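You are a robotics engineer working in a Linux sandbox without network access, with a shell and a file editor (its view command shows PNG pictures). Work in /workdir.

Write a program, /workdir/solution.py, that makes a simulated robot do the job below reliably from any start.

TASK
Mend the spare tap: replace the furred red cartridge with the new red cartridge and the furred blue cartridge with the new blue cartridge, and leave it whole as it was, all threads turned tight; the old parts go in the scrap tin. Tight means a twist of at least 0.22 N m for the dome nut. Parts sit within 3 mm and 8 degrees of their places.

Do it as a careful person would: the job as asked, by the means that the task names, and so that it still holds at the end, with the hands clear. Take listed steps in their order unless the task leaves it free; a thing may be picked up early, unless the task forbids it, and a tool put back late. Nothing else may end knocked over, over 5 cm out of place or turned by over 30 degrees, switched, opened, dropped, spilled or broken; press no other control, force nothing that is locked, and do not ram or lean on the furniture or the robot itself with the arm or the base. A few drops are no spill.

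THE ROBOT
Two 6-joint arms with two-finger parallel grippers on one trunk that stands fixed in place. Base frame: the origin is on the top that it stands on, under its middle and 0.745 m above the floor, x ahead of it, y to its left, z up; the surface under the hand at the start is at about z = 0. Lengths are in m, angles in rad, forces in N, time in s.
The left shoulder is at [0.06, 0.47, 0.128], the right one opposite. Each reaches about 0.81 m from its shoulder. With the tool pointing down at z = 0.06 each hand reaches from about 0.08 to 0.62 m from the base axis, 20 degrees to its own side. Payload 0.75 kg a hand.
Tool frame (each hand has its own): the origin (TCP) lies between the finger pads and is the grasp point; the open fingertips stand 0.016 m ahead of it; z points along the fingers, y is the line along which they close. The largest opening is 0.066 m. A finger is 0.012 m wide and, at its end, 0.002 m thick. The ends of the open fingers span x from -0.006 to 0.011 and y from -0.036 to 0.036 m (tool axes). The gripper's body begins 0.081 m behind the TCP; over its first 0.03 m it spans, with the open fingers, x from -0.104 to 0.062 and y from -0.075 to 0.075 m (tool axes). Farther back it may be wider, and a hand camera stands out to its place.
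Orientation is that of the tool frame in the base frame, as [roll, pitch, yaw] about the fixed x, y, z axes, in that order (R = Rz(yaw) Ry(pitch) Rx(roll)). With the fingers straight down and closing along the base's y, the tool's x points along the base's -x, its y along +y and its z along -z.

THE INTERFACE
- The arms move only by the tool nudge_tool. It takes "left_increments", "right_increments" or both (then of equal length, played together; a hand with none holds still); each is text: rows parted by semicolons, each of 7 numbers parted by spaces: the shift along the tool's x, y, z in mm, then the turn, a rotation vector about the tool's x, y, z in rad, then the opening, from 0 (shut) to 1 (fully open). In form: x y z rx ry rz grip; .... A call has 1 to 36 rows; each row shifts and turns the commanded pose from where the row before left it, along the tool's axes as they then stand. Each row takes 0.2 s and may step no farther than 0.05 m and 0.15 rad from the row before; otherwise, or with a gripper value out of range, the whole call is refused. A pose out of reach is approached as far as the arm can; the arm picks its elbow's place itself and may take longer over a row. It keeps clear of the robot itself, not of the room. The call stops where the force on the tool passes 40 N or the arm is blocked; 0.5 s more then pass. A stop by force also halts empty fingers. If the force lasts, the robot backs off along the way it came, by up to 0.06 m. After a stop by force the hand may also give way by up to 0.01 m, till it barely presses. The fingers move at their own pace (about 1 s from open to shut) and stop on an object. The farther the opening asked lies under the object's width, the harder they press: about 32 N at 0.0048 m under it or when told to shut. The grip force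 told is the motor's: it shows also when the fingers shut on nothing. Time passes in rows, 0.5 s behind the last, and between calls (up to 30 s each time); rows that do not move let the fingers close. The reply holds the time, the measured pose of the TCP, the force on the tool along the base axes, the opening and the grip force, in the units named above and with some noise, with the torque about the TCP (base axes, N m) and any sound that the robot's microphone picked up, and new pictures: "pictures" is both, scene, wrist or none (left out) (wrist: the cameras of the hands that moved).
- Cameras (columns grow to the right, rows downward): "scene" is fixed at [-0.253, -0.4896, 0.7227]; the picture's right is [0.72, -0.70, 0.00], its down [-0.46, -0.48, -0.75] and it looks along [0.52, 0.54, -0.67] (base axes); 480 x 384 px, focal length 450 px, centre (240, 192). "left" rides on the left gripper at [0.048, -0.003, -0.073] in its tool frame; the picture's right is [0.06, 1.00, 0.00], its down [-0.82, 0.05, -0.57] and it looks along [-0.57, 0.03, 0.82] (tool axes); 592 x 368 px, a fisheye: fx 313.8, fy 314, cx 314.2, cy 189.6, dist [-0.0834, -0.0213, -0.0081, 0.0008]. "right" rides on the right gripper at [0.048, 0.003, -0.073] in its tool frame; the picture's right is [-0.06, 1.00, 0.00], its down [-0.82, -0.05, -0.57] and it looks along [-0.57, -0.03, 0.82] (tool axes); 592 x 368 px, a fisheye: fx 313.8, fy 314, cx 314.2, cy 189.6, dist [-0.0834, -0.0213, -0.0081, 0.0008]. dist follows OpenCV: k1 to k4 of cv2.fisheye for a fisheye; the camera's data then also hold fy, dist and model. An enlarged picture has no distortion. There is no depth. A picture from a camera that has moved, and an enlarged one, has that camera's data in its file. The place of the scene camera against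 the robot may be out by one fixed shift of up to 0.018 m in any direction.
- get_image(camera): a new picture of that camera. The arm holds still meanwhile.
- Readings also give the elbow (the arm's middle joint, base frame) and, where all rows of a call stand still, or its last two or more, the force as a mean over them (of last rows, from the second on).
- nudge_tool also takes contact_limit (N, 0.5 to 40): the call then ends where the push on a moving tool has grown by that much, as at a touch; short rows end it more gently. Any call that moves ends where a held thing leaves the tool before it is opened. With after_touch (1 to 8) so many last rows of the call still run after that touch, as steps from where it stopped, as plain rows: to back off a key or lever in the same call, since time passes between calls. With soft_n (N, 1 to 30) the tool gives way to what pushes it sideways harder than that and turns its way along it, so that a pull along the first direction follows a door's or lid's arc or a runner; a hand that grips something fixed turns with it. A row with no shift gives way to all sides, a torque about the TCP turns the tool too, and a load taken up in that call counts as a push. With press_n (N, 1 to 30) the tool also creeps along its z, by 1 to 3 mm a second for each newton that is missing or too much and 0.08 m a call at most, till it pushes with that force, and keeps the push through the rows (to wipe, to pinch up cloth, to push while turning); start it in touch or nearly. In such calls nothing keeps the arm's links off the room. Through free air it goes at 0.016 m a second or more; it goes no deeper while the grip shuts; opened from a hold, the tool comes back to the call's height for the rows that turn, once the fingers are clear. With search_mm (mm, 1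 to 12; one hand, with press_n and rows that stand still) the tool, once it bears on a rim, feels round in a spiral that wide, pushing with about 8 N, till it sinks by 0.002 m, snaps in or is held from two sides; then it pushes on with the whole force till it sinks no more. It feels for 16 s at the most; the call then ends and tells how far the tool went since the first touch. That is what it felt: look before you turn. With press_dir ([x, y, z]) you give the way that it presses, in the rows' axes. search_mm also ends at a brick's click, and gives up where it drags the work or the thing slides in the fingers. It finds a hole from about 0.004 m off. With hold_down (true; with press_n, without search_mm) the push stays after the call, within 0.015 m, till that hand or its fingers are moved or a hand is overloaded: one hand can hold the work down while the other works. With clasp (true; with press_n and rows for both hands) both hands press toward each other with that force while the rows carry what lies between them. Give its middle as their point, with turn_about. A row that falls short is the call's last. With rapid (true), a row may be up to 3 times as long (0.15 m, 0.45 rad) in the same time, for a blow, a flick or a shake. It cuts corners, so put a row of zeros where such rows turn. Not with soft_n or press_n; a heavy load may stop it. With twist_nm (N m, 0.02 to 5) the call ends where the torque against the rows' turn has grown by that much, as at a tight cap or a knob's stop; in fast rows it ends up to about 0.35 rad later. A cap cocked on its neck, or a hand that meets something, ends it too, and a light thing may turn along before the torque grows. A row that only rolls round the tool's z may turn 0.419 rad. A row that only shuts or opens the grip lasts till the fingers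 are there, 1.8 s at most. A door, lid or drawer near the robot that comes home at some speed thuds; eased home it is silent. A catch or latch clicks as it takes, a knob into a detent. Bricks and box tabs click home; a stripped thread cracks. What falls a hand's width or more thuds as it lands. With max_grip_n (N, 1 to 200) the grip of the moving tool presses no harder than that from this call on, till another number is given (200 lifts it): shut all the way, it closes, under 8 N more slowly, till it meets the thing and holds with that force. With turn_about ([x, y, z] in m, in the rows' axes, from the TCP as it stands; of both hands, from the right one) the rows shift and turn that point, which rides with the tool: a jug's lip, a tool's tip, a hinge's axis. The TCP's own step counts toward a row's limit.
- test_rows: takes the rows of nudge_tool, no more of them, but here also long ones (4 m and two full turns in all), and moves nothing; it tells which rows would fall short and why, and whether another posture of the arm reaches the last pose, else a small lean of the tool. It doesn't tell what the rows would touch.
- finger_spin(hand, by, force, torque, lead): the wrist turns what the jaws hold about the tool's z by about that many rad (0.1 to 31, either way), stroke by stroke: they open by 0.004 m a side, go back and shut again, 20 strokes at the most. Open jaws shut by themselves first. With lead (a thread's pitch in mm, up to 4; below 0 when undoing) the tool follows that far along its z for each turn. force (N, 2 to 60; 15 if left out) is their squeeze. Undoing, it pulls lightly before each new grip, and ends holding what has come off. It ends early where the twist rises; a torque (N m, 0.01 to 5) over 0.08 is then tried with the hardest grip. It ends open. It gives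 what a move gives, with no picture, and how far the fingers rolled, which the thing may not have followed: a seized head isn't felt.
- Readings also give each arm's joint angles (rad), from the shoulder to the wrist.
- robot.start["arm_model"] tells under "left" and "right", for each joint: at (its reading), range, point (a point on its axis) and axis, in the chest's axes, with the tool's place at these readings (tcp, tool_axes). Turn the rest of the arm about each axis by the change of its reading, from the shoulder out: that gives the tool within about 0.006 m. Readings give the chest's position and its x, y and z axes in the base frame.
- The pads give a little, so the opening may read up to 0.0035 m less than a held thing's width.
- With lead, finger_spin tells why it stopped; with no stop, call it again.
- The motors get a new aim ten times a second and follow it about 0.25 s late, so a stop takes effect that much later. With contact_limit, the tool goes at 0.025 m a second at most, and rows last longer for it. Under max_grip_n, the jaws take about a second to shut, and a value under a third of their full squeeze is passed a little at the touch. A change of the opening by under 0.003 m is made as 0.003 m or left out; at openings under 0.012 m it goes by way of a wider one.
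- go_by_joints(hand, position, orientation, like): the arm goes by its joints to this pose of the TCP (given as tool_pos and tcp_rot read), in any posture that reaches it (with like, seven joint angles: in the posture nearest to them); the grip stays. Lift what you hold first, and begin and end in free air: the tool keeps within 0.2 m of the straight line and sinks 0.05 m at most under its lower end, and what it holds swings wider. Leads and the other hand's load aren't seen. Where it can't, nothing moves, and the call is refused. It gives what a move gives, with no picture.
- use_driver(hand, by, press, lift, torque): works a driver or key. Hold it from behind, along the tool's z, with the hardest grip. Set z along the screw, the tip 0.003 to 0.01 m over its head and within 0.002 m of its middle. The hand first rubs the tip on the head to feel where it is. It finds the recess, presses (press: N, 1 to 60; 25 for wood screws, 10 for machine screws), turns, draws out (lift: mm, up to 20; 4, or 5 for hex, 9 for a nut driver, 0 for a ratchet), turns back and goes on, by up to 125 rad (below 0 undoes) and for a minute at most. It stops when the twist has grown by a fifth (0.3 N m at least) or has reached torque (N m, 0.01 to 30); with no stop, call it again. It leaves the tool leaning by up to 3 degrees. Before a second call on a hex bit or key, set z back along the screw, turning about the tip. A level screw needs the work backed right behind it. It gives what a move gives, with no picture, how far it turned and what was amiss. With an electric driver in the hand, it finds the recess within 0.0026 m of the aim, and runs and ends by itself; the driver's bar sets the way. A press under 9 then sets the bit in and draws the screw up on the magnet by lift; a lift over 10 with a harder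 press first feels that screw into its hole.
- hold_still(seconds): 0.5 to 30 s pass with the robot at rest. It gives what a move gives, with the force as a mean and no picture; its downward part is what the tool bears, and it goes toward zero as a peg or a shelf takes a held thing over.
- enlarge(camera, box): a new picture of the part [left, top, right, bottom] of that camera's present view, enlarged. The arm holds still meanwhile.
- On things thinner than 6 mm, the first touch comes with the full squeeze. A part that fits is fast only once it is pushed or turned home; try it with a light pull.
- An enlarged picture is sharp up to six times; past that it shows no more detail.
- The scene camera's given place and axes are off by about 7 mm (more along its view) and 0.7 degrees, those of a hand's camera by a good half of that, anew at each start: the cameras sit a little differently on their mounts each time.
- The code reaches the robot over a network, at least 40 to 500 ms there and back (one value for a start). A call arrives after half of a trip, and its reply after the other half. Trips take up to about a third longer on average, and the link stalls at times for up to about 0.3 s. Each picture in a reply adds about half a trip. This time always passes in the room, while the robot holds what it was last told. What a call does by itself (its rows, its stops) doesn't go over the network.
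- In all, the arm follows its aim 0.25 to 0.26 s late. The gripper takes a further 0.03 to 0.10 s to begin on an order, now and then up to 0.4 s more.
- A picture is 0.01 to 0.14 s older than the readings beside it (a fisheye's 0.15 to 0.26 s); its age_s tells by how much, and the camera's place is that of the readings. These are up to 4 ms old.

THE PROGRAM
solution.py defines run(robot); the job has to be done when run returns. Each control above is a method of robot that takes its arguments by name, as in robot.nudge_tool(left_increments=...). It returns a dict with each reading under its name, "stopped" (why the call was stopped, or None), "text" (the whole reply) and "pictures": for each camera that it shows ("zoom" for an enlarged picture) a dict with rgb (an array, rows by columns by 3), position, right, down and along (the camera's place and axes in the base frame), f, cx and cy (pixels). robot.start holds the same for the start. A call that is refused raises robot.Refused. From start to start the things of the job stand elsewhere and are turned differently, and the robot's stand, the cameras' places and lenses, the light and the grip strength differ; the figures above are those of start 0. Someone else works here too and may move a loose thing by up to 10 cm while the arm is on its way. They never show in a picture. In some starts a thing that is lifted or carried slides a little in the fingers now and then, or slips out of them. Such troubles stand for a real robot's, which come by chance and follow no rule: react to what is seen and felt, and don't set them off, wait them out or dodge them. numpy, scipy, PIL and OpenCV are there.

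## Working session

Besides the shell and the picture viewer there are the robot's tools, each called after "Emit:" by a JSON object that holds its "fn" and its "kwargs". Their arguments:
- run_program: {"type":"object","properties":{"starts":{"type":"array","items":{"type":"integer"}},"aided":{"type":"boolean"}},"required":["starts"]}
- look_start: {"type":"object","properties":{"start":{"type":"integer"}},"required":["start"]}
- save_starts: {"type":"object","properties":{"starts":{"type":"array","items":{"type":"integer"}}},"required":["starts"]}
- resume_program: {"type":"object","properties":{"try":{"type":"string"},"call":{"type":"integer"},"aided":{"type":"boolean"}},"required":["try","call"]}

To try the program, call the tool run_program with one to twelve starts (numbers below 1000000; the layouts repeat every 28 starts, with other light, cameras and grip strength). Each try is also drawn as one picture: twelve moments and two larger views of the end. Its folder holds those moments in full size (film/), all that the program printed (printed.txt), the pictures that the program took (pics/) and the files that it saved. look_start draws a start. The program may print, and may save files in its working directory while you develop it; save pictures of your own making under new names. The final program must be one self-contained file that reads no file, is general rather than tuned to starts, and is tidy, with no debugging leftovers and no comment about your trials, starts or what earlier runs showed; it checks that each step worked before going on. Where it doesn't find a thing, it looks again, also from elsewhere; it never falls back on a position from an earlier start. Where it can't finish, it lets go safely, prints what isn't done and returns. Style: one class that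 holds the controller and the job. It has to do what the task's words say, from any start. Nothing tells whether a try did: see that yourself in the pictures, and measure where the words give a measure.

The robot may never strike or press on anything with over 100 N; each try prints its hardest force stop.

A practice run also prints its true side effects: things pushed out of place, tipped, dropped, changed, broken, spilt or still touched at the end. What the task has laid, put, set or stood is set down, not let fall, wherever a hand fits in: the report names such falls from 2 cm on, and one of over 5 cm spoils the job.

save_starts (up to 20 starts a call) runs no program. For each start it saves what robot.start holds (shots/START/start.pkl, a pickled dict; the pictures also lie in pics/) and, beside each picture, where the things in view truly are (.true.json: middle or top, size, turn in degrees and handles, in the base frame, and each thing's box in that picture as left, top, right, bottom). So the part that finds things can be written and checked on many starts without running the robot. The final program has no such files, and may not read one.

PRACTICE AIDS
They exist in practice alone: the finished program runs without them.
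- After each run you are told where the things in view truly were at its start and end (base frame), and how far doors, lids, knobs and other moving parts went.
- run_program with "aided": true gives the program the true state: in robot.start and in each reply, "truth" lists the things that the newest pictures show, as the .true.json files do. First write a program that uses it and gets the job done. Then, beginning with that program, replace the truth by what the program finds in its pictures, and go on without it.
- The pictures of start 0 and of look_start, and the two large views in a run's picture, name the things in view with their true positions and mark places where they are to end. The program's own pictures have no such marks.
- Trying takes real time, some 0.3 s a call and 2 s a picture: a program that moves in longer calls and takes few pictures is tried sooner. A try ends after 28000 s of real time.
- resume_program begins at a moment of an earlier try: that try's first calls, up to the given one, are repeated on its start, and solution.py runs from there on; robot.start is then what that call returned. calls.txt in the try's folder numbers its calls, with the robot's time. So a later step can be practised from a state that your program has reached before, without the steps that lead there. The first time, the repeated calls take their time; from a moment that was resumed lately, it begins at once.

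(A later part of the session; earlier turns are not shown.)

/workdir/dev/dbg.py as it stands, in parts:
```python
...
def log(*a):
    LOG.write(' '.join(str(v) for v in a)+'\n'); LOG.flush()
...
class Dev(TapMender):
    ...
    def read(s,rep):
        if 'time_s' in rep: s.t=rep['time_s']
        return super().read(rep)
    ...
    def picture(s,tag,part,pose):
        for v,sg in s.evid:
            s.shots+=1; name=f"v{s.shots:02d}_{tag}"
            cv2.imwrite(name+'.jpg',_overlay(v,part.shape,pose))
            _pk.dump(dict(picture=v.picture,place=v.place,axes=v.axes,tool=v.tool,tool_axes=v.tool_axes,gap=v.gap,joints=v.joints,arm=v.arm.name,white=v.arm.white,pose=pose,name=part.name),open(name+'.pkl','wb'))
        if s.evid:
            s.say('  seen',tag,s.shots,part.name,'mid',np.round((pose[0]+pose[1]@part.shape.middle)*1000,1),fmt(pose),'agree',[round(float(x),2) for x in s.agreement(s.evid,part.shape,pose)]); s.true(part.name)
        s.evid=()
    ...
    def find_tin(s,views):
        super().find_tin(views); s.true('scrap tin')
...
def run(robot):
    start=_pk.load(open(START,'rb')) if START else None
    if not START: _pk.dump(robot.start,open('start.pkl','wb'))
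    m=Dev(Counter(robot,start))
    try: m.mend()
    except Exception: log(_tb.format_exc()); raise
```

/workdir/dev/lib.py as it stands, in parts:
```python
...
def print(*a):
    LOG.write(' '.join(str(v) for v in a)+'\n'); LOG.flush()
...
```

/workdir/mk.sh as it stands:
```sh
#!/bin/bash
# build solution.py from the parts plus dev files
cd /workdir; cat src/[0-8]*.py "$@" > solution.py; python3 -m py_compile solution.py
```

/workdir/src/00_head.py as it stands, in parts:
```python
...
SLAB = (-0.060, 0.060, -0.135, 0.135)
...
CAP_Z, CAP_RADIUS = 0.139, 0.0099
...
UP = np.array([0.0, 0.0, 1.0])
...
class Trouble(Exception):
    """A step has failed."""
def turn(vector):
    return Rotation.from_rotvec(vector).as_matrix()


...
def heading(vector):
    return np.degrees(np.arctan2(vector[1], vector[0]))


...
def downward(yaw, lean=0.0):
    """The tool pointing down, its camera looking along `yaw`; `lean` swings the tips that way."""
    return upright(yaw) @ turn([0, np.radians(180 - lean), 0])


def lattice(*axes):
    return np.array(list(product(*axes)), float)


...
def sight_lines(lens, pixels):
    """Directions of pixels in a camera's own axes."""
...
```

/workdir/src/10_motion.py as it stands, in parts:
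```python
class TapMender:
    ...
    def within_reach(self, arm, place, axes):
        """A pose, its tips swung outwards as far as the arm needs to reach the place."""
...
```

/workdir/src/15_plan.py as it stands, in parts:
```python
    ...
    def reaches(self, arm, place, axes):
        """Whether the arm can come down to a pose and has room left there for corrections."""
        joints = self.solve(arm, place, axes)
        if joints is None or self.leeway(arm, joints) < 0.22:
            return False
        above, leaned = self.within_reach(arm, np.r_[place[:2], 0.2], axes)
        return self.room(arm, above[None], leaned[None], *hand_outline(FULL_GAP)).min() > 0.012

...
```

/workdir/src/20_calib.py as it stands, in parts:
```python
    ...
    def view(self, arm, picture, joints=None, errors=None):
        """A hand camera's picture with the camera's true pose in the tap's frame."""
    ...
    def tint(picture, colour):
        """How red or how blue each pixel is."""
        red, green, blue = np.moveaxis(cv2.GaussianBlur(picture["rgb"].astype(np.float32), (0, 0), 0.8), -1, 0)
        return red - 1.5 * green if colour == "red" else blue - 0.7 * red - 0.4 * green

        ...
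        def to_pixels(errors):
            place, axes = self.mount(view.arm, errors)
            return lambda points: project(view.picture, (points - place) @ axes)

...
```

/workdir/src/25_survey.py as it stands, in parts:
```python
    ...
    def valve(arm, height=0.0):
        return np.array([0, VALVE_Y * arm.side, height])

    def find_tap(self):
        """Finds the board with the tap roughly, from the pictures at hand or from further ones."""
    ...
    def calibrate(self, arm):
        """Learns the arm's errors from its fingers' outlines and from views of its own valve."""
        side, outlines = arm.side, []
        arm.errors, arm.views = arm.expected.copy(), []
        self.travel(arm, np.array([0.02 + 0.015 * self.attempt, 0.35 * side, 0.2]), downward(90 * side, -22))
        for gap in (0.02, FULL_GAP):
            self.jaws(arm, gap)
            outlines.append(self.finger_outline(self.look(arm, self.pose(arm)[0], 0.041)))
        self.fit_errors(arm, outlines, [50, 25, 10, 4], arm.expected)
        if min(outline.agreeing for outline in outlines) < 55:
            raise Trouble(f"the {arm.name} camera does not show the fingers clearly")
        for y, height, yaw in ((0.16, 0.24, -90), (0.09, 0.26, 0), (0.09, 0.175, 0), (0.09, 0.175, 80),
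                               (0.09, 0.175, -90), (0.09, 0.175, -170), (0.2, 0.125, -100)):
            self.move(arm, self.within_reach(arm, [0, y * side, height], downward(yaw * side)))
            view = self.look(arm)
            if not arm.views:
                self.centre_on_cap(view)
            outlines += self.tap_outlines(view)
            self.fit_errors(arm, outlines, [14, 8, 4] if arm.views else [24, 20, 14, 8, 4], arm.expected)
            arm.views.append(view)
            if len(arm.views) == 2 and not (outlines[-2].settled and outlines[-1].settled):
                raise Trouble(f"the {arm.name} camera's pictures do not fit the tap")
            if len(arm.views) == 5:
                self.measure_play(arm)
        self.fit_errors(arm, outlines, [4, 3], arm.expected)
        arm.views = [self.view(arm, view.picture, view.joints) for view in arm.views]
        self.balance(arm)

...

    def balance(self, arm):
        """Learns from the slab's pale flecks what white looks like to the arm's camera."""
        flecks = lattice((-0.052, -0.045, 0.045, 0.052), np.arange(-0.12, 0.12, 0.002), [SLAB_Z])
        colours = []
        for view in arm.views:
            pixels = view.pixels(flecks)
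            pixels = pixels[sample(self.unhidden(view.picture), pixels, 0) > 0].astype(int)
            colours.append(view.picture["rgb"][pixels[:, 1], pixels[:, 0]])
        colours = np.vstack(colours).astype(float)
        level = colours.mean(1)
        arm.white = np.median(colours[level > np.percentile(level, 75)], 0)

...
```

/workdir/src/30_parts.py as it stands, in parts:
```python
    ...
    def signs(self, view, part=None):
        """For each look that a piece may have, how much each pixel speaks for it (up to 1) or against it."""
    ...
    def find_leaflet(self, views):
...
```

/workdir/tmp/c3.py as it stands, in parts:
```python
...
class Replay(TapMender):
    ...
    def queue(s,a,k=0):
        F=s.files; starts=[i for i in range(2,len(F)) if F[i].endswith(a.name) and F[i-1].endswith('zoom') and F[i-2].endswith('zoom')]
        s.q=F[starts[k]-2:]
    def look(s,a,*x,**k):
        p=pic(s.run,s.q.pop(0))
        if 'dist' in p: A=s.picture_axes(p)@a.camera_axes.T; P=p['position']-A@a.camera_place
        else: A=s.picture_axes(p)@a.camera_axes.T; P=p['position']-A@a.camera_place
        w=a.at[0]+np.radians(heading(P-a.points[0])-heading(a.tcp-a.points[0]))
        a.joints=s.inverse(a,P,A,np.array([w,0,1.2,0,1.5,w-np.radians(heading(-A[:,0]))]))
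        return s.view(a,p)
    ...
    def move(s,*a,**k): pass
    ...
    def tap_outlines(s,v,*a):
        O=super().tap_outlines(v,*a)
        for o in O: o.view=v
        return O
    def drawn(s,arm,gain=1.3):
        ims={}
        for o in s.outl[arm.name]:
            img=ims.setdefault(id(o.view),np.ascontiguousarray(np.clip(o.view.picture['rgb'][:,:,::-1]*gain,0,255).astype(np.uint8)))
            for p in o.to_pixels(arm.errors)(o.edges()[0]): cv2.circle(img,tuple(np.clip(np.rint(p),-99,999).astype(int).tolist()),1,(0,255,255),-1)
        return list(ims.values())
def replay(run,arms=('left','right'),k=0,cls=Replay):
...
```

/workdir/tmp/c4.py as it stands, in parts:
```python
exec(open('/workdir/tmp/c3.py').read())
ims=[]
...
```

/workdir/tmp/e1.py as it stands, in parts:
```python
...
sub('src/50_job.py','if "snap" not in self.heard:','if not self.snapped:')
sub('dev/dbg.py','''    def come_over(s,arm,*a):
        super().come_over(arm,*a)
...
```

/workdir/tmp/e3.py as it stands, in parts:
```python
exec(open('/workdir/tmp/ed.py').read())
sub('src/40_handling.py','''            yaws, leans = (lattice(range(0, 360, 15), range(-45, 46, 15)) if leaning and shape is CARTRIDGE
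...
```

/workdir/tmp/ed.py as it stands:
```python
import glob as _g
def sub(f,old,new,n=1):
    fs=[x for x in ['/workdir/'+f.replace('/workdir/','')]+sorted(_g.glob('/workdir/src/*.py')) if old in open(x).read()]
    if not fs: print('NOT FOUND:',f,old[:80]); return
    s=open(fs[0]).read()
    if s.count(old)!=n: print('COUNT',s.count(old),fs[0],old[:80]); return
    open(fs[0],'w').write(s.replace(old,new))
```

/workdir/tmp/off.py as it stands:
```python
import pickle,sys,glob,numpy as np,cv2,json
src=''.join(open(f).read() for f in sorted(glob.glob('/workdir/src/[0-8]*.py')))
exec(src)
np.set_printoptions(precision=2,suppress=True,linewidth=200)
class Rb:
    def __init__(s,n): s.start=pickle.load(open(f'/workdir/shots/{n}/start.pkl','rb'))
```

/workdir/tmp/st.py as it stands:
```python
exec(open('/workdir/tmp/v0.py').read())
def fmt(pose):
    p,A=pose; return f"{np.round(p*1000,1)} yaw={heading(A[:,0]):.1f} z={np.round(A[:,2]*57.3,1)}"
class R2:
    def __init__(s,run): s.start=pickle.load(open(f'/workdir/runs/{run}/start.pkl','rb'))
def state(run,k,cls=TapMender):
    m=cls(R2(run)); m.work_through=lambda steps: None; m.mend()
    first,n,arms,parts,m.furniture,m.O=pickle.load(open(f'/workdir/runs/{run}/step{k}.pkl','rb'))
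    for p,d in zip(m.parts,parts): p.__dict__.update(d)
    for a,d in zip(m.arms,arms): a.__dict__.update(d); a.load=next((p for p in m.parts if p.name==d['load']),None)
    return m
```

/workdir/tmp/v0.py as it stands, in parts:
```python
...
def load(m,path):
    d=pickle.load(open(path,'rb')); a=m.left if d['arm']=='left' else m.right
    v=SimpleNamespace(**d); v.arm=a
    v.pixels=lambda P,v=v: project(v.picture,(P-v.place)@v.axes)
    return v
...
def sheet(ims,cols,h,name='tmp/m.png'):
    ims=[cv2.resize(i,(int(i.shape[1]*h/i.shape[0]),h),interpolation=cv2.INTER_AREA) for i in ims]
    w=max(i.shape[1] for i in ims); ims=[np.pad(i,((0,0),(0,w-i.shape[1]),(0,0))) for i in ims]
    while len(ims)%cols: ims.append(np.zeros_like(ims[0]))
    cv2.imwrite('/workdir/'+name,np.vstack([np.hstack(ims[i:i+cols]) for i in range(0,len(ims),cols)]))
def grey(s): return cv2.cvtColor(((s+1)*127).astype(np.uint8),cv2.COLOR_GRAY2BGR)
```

View /workdir/tmp/m.png

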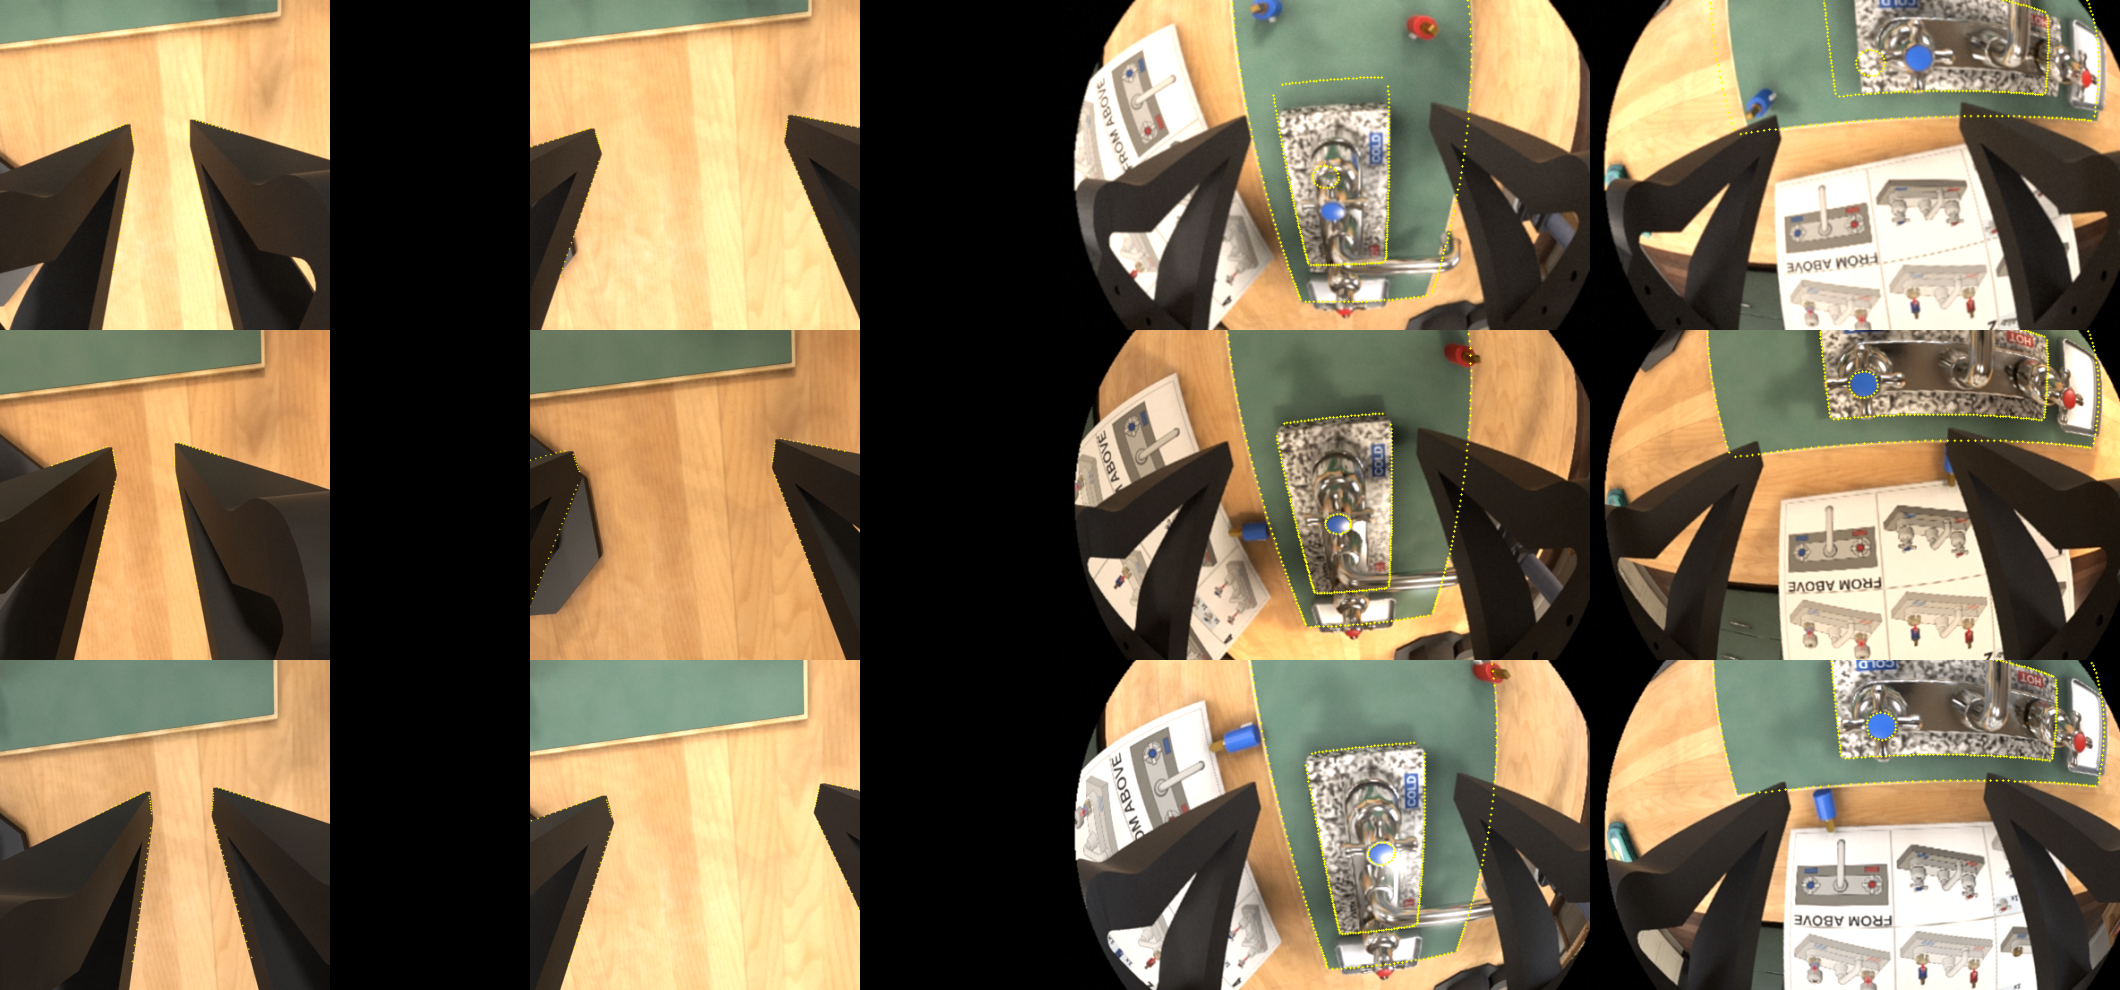

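```bash
cd /workdir && cat > tmp/c5.py <<'E'
exec(open('/workdir/tmp/c3.py').read())
class P(Replay):
    def centre_on_cap(self,view):
        arm=view.arm; cap = self.valve(arm, CAP_Z)
        size = np.pi * (CAP_RADIUS * arm.lens["f"] / np.linalg.norm(cap - view.place)) ** 2
        brightness = cv2.GaussianBlur(view.picture["rgb"], (0, 0), 1).max(2)
        mask = self.tint(view.picture, arm.colour) > 0.17 * brightness + 4
        _, _, stats, middles = cv2.connectedComponentsWithStats(mask.astype(np.uint8))
        lines = sight_lines(view.picture, middles) @ view.axes.T
        shifts = view.place + lines * (CAP_Z - view.place[2]) / lines[:, 2:] - cap
        print('   blobs',[(round(float(a/size),2),np.round(s[:2]*1000).astype(int).tolist()) for a,s in zip(stats[1:,4],shifts[1:]) if a/size>.1 and np.linalg.norm(s)<.11])
        super().centre_on_cap(view)
for r in sorted(glob.glob('runs/030*')): replay(r[5:],cls=P)
m=state('030_start41',3); ims=[]; views=[]
for a in m.arms:
    d=pickle.load(open(f'runs/030_start41/{a.name}.pkl','rb')); views+=[m.view(a,p,j) for p,j,g in d['views']]
m.find_leaflet(views); m.find_tin(views); t=m.furniture['tin']; print(t[0])
for v in views[:7]:
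    img=np.ascontiguousarray(v.picture['rgb'][:,:,::-1]); px=v.pixels(t[0]+np.array([[1,1,1],[1,-1,1],[-1,-1,1],[-1,1,1]])*t[2]@t[1].T)
    cv2.polylines(img,[np.rint(px).astype(np.int32)],True,(0,255,255)); ims+=[img,grey(m.signs(v)['metal'])]
sheet(ims,4,250)
E
python3 tmp/c5.py 2>&1 | cut -c1-200
```

```text
   blobs [(0.12, [-45, 57]), (0.1, [-45, 36]), (0.97, [-13, 18])]
030_start39 l ok [-0.4  0.1  0.   6.9  4.1 -5.4] [-1.7  1.3  6.2] [-0.3 -0.5  0. ] [310.  15.   3.] 1.7 exp [300. -40.] -1.0 84/88 83/83 210/216 22/22 141/170 24/24
   blobs [(0.51, [11, 43])]
030_start39 r the right camera's pictures do not fit the tap [ 0.  -0.  -0.  -2.8  1.3 -1. ] [-2.7  1.4  1.1] [-0.   0.1  0.5] [315. -47.  -1.] 1.0 exp [300. -40.] -1.0 88/88 86/86 186/201 7/12 97/103
   blobs [(0.41, [-35, 49]), (0.74, [-3, 8])]
030_start40 l ok [-0.1 -0.7  0.8  0.4 -1.5 -1.8] [ 5.3  0.6 -0.8] [-0.2 -0.5 -0.1] [313.   4.   1.] 0.5 exp [310.   0.] -1.0 88/88 88/88 242/248 22/23 175/192 23/24
   blobs [(0.39, [-28, -59]), (0.73, [4, -14])]
030_start40 r ok [-0.  -0.2  0.2  1.7 -2.1  3.7] [3.2 1.9 5. ] [ 0.1 -0.3 -0.2] [313.   2.   1.] 0.3 exp [310.   0.] -1.0 84/88 85/85 224/228 24/24 184/188 24/24
   blobs [(0.12, [-26, 15]), (0.4, [6, -31])]
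030_start41 l the left camera's pictures do not fit the tap [-0.1 -0.2 -0.2  0.4  3.2  0.6] [ 0.9 -1.8 -1.1] [-0.1  0.3 -0.2] [259.  58.  -3.] -1.0 exp [260.  30.] -1.0 88/88 85/86 174/208 4/10 113/12
   blobs [(0.84, [7, -39])]
030_start41 r ok [ 0.1 -0.3  0.1  0.8 -0.9 -0.7] [2.8 0.  1.6] [-0.3 -0.1  0.5] [262.  -1.   0.] -0.0 exp [260.  30.] -1.0 71/88 84/84 206/212 22/22 159/162 24/24
   blobs [(0.16, [-35, 23]), (0.53, [-4, -14])]
030_start47 l ok [ 0.  -0.3  0.5  0.2  2.1  0.2] [ 3.7  1.7 -3.4] [ 0.1 -0.5  0.1] [353. -48.   2.] 0.4 exp [365. -45.] -1.0 88/88 88/88 241/253 22/24 190/192 24/24
   blobs [(0.13, [-23, -44]), (0.46, [83, -50]), (0.63, [3, -5])]
030_start47 r ok [-0.1 -0.5  0.6  1.1  1.4 -1.1] [-6.1 -2.9  8.1] [-0.4 -0.4 -0. ] [352. -51.   1.] -0.2 exp [365. -45.] -1.0 70/88 79/79 233/243 21/24 160/163 24/24
   blobs [(0.4, [-34, 57]), (0.75, [-7, 22])]
030_start48 l ok [-0.  -0.5  0.8 -1.7  0.6 -0.5] [ 1.9 -0.6  4.2] [ 0.4  0.  -0.1] [250. -53.  -0.] -0.3 exp [265. -75.] -2.5 88/88 86/86 215/221 24/24 153/173 24/24
   blobs [(0.39, [2, 23]), (0.61, [68, 29])]
030_start48 r ok [-0.2 -0.8  0.9  0.5  0.1  0.4] [-5.5  5.6  4.3] [-0.5 -0.4 -0.3] [257. -53.  -0.] -0.4 exp [265. -75.] -2.5 65/88 49/70 230/237 23/23 145/150 24/24
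   blobs [(0.16, [-33, 16]), (0.63, [6, -21])]
030_start51 l ok [-0.2 -0.   0.1  5.5  2.2  2.2] [6.3 0.4 2.7] [ 0.1 -0.5  0.2] [317.  13.   2.] 1.9 exp [300.   5.] 0.5 79/88 88/88 254/257 22/22 194/216 24/24
   blobs [(0.41, [-23, -35]), (0.66, [11, 9])]
030_start51 r ok [ 0.1 -1.   1.3 -0.6  2.7 -1.1] [ 2.4 -1.1 -1.5] [ 0.  -0.4  0.1] [299.  -5.   1.] -0.5 exp [300.   5.] 0.5 88/88 83/88 237/242 24/24 174/176 24/24
   blobs [(0.34, [-20, 60]), (0.8, [16, 21]), (0.4, [-71, -79])]
030_start52 l ok [ 0.  -0.5  0.4 -3.5 -3.2 -0.4] [-2.8  0.9  4.9] [-0.4 -0.5  0.3] [260. -55.   1.] -0.9 exp [255. -50.] 0.5 87/88 80/82 185/200 24/24 144/172 24/24
   blobs [(0.2, [-30, -34]), (0.15, [-36, -32]), (0.79, [-2, 16])]
030_start52 r ok [ 0.   0.1  0.2 -1.8  2.5  1.4] [ 2.9 -0.6  3.5] [-0.1 -0.   0.1] [254. -55.   0.] -0.5 exp [255. -50.] 0.5 53/88 70/77 157/180 24/24 127/135 24/24
   blobs [(0.11, [-24, 60]), (0.18, [-24, 44]), (0.77, [10, 10])]
030_start58 l ok [ 0.  -0.5  0.4 -2.4 -0.1 -2.6] [-0.6  2.9 -1.5] [-0.2 -0.5 -0. ] [255.  -2.   1.] -0.3 exp [255.  -5.] 0.5 88/88 81/82 221/226 22/23 169/189 24/24
   blobs [(0.57, [2, 12])]
030_start58 r ok [ 0.1 -0.   0.2 -2.2  0.8 -0. ] [-0.6 -1.8  3.5] [-0.3 -0.  -0.4] [262.  -5.   2.] -0.7 exp [255.  -5.] 0.5 88/88 85/85 238/241 19/24 163/165 20/24
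   blobs [(0.1, [-16, 35]), (0.64, [21, -7])]
030_start65 l ok [-0.  -0.3  0.1 -2.  -1.7 -0.4] [5.7 1.1 3.5] [ 0.   0.2 -0.1] [313.  -3.   2.] -0.2 exp [295.  20.] 0.5 88/88 87/87 244/247 24/24 189/210 24/24
   blobs [(0.17, [-25, -57]), (0.86, [10, -20])]
030_start65 r ok [ 0.3 -0.5  0.5 -1.9  0.   1.8] [ 0.6  3.  -2.2] [-0.4 -0.1  0.1] [313.  -6.   1.] -0.7 exp [295.  20.] 0.5 74/88 83/86 235/239 24/24 171/177 24/24
   blobs [(0.11, [-32, 29]), (0.45, [-8, -3])]
030_start71 l ok [ 0.2 -0.6  0.6 -2.6  2.9  1.6] [ 1.3  2.8 -2.8] [-0.1 -0.5  0.4] [295. -53.   1.] -0.2 exp [325. -55.] -1.0 79/88 87/87 229/241 20/24 180/190 24/24
   blobs [(1.11, [66, -77]), (0.48, [-40, -35]), (0.43, [-19, 15])]
030_start71 r ok [-0.1 -0.5  0.8 -1.2  2.3  3.8] [-2.9 -5.  11. ] [ 0.3 -0.3  0.1] [305. -56.   0.] -0.9 exp [325. -55.] -1.0 50/88 65/74 222/236 22/24 167/171 24/24
[-0.    0.19  0.  ]
```

View /workdir/tmp/m.png

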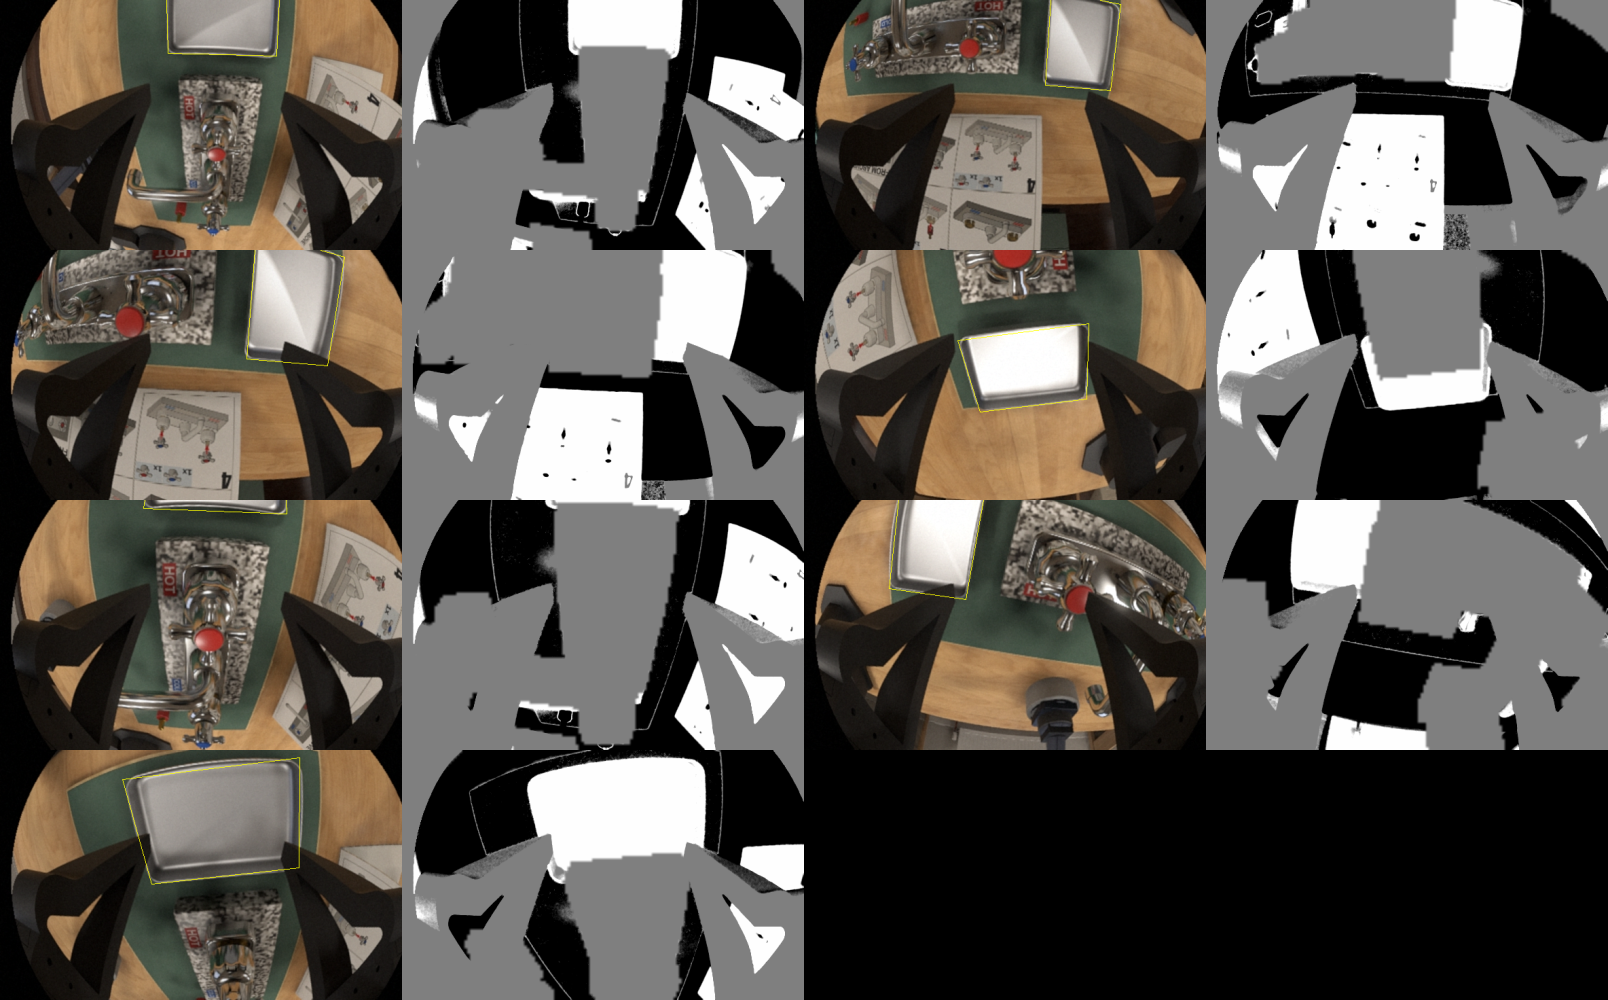

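```bash
cd /workdir && cat > tmp/e4.py <<'E'
exec(open('/workdir/tmp/ed.py').read())
sub('src/25_survey.py','''            self.move(arm, self.within_reach(arm, [0, y * side, height], downward(yaw * side)))
            view = self.look(arm)
            if not arm.views:
                self.centre_on_cap(view)
            outlines += self.tap_outlines(view)
            self.fit_errors(arm, outlines, [14, 8, 4] if arm.views else [24, 20, 14, 8, 4], arm.expected)
            arm.views.append(view)
            if len(arm.views) == 2 and not (outlines[-2].settled and outlines[-1].settled):
                raise Trouble(f"the {arm.name} camera's pictures do not fit the tap")
''','''            self.move(arm, self.within_reach(arm, [0, y * side, height + 0.01 * self.attempt], downward(yaw * side)))
            view = self.look(arm)
            if not arm.views:
                self.lock_on(view, outlines)
            edges, cap = self.tap_outlines(view)
            outlines += [edges, cap]
            self.fit_errors(arm, outlines, [14, 8, 4], arm.expected)
            arm.views.append(view)
            if len(arm.views) in (2, 3) and not (edges.settled and cap.agreeing >= 14):
                raise Trouble(f"the {arm.name} camera's pictures do not fit the tap")
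''')
s=open('src/25_survey.py').read()
a=s.index('    def centre_on_cap'); b=s.index('    def balance')
s=s[:a]+'''    def lock_on(self, view, fingers):
        """Fits the arm's errors to a first view, trying each nearby spot of its colour as the tap head's cap."""
        arm = view.arm
        top = self.valve(arm, CAP_Z)
        size = np.pi * (CAP_RADIUS * arm.lens["f"] / np.linalg.norm(top - view.place)) ** 2
        brightness = cv2.GaussianBlur(view.picture["rgb"], (0, 0), 1).max(2)
        mask = self.tint(view.picture, arm.colour) > 0.17 * brightness + 4
        _, _, stats, middles = cv2.connectedComponentsWithStats(mask.astype(np.uint8))
        lines = sight_lines(view.picture, middles[np.abs(stats[:, 4] / size - 0.9) < 0.75]) @ view.axes.T
        shifts = view.place + lines * (CAP_Z - view.place[2]) / lines[:, 2:] - top
        start, fits = arm.errors, []
        for shift in [0 * UP, *shifts[np.linalg.norm(shifts, axis=1) < 0.1]]:
            arm.errors = start + np.r_[np.zeros(12), turn(start[15] * UP) @ shift, 0]
            edges, cap = self.tap_outlines(view)
            self.fit_errors(arm, fingers + [edges, cap], [24, 20, 14, 8, 4], arm.expected)
            fits.append((edges.agreeing + 4 * cap.agreeing, arm.errors))
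            for outline in fingers:
                outline.settled = True
        arm.errors = max(fits, key=lambda fit: fit[0])[1]

'''+s[b:]
open('src/25_survey.py','w').write(s)
E
python3 tmp/e4.py; cat > tmp/c6.py <<'E'
exec(open('/workdir/tmp/c3.py').read())
class P(Replay):
    def fit_errors(s,arm,outlines,reaches,*a,**k):
        super().fit_errors(arm,outlines,reaches,*a,**k)
        if reaches[0]==24: s.note.append(f'{outlines[-2].agreeing}+{outlines[-1].agreeing}')
        if reaches[0]==14: s.caps.append(int(outlines[-1].agreeing))
    def calibrate(s,arm):
        s.note=[]; s.caps=[]; r='ok'
        try: super().calibrate(arm)
        except Trouble as e: r='FAIL'
        except IndexError: r='short'
        print(s.run[-11:],arm.name[0],r,np.round(arm.errors[12:14]*1000),s.note,s.caps)
import builtins
runs=sorted(glob.glob('runs/030*'))+sorted(glob.glob('runs/029*'))
for r in runs[int(sys.argv[1])::2]:
    m=P(r[5:])
    try: m.find_tap()
    except Exception:
        for a in m.arms: a.expected=pickle.load(open(m.run+'/left.pkl','rb'))['expected'].copy()
    for a in m.arms: m.queue(a); m.calibrate(a)
E
(OMP_NUM_THREADS=1 python3 tmp/c6.py 0 > tmp/a.txt 2>&1 & OMP_NUM_THREADS=1 python3 tmp/c6.py 1 > tmp/b.txt 2>&1; wait); sort tmp/a.txt tmp/b.txt
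```

```text
029_start28 l ok [267. -47.] ['230+24', '39+9', '230+24'] [24, 24, 23, 23, 24, 24, 14]
029_start28 r ok [257. -48.] ['210+24', '26+8', '210+24'] [24, 24, 24, 22, 24, 24, 7]
029_start30 l ok [256.  -3.] ['220+23', '66+6', '220+23'] [23, 24, 21, 16, 23, 22, 19]
029_start30 r ok [261.  -5.] ['218+20', '218+20'] [20, 24, 24, 9, 19, 12, 16]
029_start33 l ok [346. -59.] ['112+10', '182+24', '20+4'] [24, 24, 21, 14, 10, 23, 0]
029_start33 r ok [362. -55.] ['203+21', '36+12', '31+4', '203+21'] [21, 24, 24, 19, 20, 19, 9]
029_start34 l ok [365. -47.] ['234+24', '36+10', '234+24'] [24, 24, 22, 24, 24, 24, 12]
029_start34 r ok [352. -44.] ['218+24', '34+8', '18+10', '218+24', '29+9'] [24, 24, 24, 24, 24, 24, 12]
029_start35 l ok [357.   2.] ['240+23', '42+6', '240+23'] [23, 24, 21, 19, 24, 24, 21]
029_start35 r ok [353.   1.] ['234+24', '32+9', '39+4', '234+24'] [24, 24, 24, 24, 23, 24, 0]
029_start37 l ok [313.  -3.] ['219+22', '178+4', '219+22'] [22, 23, 21, 19, 24, 22, 15]
029_start37 r ok [314.  -7.] ['210+24', '210+24'] [24, 24, 24, 19, 24, 21, 6]
029_start38 l ok [264.   5.] ['235+23', '235+23'] [23, 24, 21, 17, 24, 19, 13]
029_start38 r ok [247.   2.] ['184+24', '23+11', '184+24'] [24, 24, 24, 23, 17, 17, 4]
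029_start43 l ok [295. -54.] ['207+21', '175+4', '207+21'] [21, 24, 21, 21, 21, 22, 14]
029_start43 r ok [305. -56.] ['238+24', '38+12', '163+7', '238+24'] [24, 24, 24, 23, 24, 24, 14]
030_start39 l ok [310.  15.] ['150+10', '133+22'] [22, 22, 22, 20, 19, 23, 0]
030_start39 r FAIL [309.  -3.] ['164+5', '237+24'] [24, 24, 0]
030_start40 l ok [313.   4.] ['234+22', '176+9', '234+22'] [22, 23, 20, 18, 24, 22, 20]
030_start40 r ok [313.   2.] ['223+23', '31+8', '223+23'] [23, 24, 24, 23, 24, 24, 13]
030_start41 l ok [247.  -0.] ['173+7', '235+19'] [19, 24, 19, 6, 20, 12, 0]
030_start41 r ok [262.  -1.] ['163+7', '207+22'] [22, 24, 24, 24, 22, 24, 13]
030_start47 l ok [353. -48.] ['236+23', '44+6', '236+23'] [23, 24, 20, 20, 22, 22, 14]
030_start47 r ok [352. -51.] ['232+24', '24+6', '232+24'] [24, 24, 24, 18, 18, 15, 6]
030_start48 l ok [250. -53.] ['218+24', '31+10', '218+24'] [24, 24, 23, 16, 24, 23, 0]
030_start48 r ok [257. -53.] ['232+22', '232+22', '57+13'] [22, 24, 24, 15, 24, 20, 14]
030_start51 l ok [317.  13.] ['204+4', '30+4', '244+21'] [21, 23, 21, 21, 24, 22, 0]
030_start51 r ok [299.  -5.] ['238+24', '24+7', '238+24'] [24, 24, 24, 14, 22, 23, 11]
030_start52 l ok [260. -55.] ['147+8', '40+8', '182+24'] [24, 24, 23, 21, 23, 21, 18]
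030_start52 r ok [254. -55.] ['162+24', '27+10', '163+24'] [24, 24, 23, 20, 20, 22, 0]
030_start58 l ok [255.  -2.] ['218+22', '54+4', '218+22'] [22, 24, 22, 19, 23, 19, 18]
030_start58 r ok [262.  -5.] ['238+24', '238+24'] [24, 24, 24, 23, 24, 23, 0]
030_start65 l ok [313.  -3.] ['238+24', '238+24'] [24, 24, 21, 18, 24, 21, 0]
030_start65 r ok [313.  -6.] ['234+24', '30+7', '234+24'] [24, 24, 24, 9, 22, 22, 19]
030_start71 l ok [295. -53.] ['235+19', '235+19'] [19, 24, 20, 20, 21, 24, 18]
030_start71 r ok [305. -56.] ['220+23', '161+8', '220+23'] [23, 24, 24, 11, 24, 22, 0]
```

```bash
cd /workdir && cat > tmp/e5.py <<'E'
exec(open('/workdir/tmp/ed.py').read())
sub('src/25_survey.py','''            for outline in fingers:
                outline.settled = True
''','')
sub('src/25_survey.py','edges.agreeing + 4 * cap.agreeing','edges.agreeing + 8 * cap.agreeing')
sub('src/25_survey.py','for shift in [0 * UP, *shifts[np.linalg.norm(shifts, axis=1) < 0.1]]:','for shift in [*lattice([0], (0, -0.035, 0.035), [0]), *shifts[np.linalg.norm(shifts, axis=1) < 0.1]]:')
E
python3 tmp/e5.py; cat > tmp/r1.py <<'E'
exec(open('/workdir/tmp/c3.py').read())
ims=[]
for r in sorted(glob.glob('runs/029*')):
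    m=state(r[5:],4,Replay); out=[]
    for f in m.files[18:]:
        if f.endswith('zoom') or f.endswith('scene'): continue
        a=m.left if f.endswith('left') else m.right; a.gap=.05
        m.q=[f]; v=m.look(a)
        if np.linalg.norm((v.tool-m.valve(a))[:2])>.012 or v.tool[2]>.2: continue
        before=a.errors.copy(); O=m.tap_outlines(v,[SLAB])[:1]; o=O[0]
        m.fit_errors(a,O,[8,4],before,np.r_[np.zeros(12),.003,.003,0,.006])
        good=np.abs(((o.to_pixels(a.errors)(o.points)-o.seen)*o.normals).sum(1))<1.5
        ends=np.abs(np.abs(o.points[:,1])-SLAB[3])<1e-6
        out.append(f'{a.name[0]}{heading(-v.tool_axes[:,0]):.0f}:{(good&~ends).sum()}+{(good&ends).sum()}/{len(good)}')
        if (good&ends).sum()<6: ims+=m.drawn(a)
    print(r,' '.join(dict.fromkeys(out)))
if ims: sheet(ims[::max(1,len(ims)//9)][:9],3,300)
E
python3 tmp/r1.py
```

```text
Traceback (most recent call last):
  File "/workdir/tmp/r1.py", line 4, in <module>
    m=state(r[5:],4,Replay); out=[]
  File "<string>", line 7, in state
  File "<string>", line 9, in __init__
  File "<string>", line 5, in __init__
FileNotFoundError: [Errno 2] No such file or directory: '/workdir/runs/<__main__.R2 object at 0x7f5b542dea50>/start.pkl'
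```

```bash
cd /workdir && sed -i 's/m=cls(R2(run)); m.work/m=cls(R2(run) if cls is TapMender else run); m.work/' tmp/st.py && python3 tmp/r1.py
```

```text
runs/029_start28 l-0:32+19/57 l145:44+25/71 l-0:39+23/64 l90:37+5/42 l85:32+2/36 l85:31+4/36 l-180:46+36/85 l-180:45+38/88 r0:41+27/83 r-91:33+17/59 r0:53+33/93 r-0:43+29/74 r-0:45+32/81 r-151:27+17/49 r-151:29+17/48 r-0:34+30/71 r-0:35+29/72
runs/029_start30 l-0:51+37/91 l147:34+28/63 l0:54+43/101 l-0:46+39/88
runs/029_start33 l-1:34+20/64 l154:34+19/56 l0:30+20/63 l-180:31+32/70 l180:22+28/56 l94:24+2/28 l94:24+2/29 l-180:26+31/66 l180:22+31/58 r-1:39+16/63 r-102:33+16/54 r0:43+22/72 r0:42+25/72 r0:42+22/71 r-162:23+19/44 r-162:23+21/46 r0:27+28/61 r0:27+28/60
runs/029_start34 l-0:46+35/90 l155:47+31/80 l-0:48+38/90 l-90:48+12/63 l-90:49+12/63 l95:40+3/49 l95:40+4/47 l180:56+47/107 l180:59+47/109 r0:52+35/102 r-102:45+22/70 r-0:60+44/115 r-90:44+17/62 r-90:34+17/62 r-163:28+27/63 r-163:30+27/63 r0:49+39/104 r0:50+41/105
runs/029_start35 l-0:42+37/84 l157:53+34/89 l0:40+38/82 l-90:44+31/78 l-90:46+32/82 l98:42+4/54 l98:41+5/53 l180:43+44/97 l-180:43+43/94 r-0:40+31/84 r-98:42+19/67 r-0:52+39/93 r90:46+9/59 r90:45+9/59 r-158:29+20/50 r-158:28+20/50 r-0:37+39/82 r-0:37+38/81
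runs/029_start37 l-0:40+33/83
runs/029_start38 l-0:39+31/80 l147:28+25/53 l0:40+36/84 l90:25+7/32 l90:25+8/33 l87:21+5/28 l87:21+6/28 l0:29+39/73 l-0:29+39/72 r-0:36+12/58 r-87:30+14/49 r-0:40+21/65 r90:31+10/44 r90:32+10/45 r-147:25+9/34 r-147:25+11/37 r-0:27+23/52 r-0:26+23/52
runs/029_start43 r90:103+36/144 r170:68+30/105 l-0:51+29/85 l148:53+28/82 l-0:56+35/94 l-0:51+44/97 l-0:51+45/98 l88:38+4/44 l88:37+3/44 l-180:66+45/115 l-180:70+45/121
```

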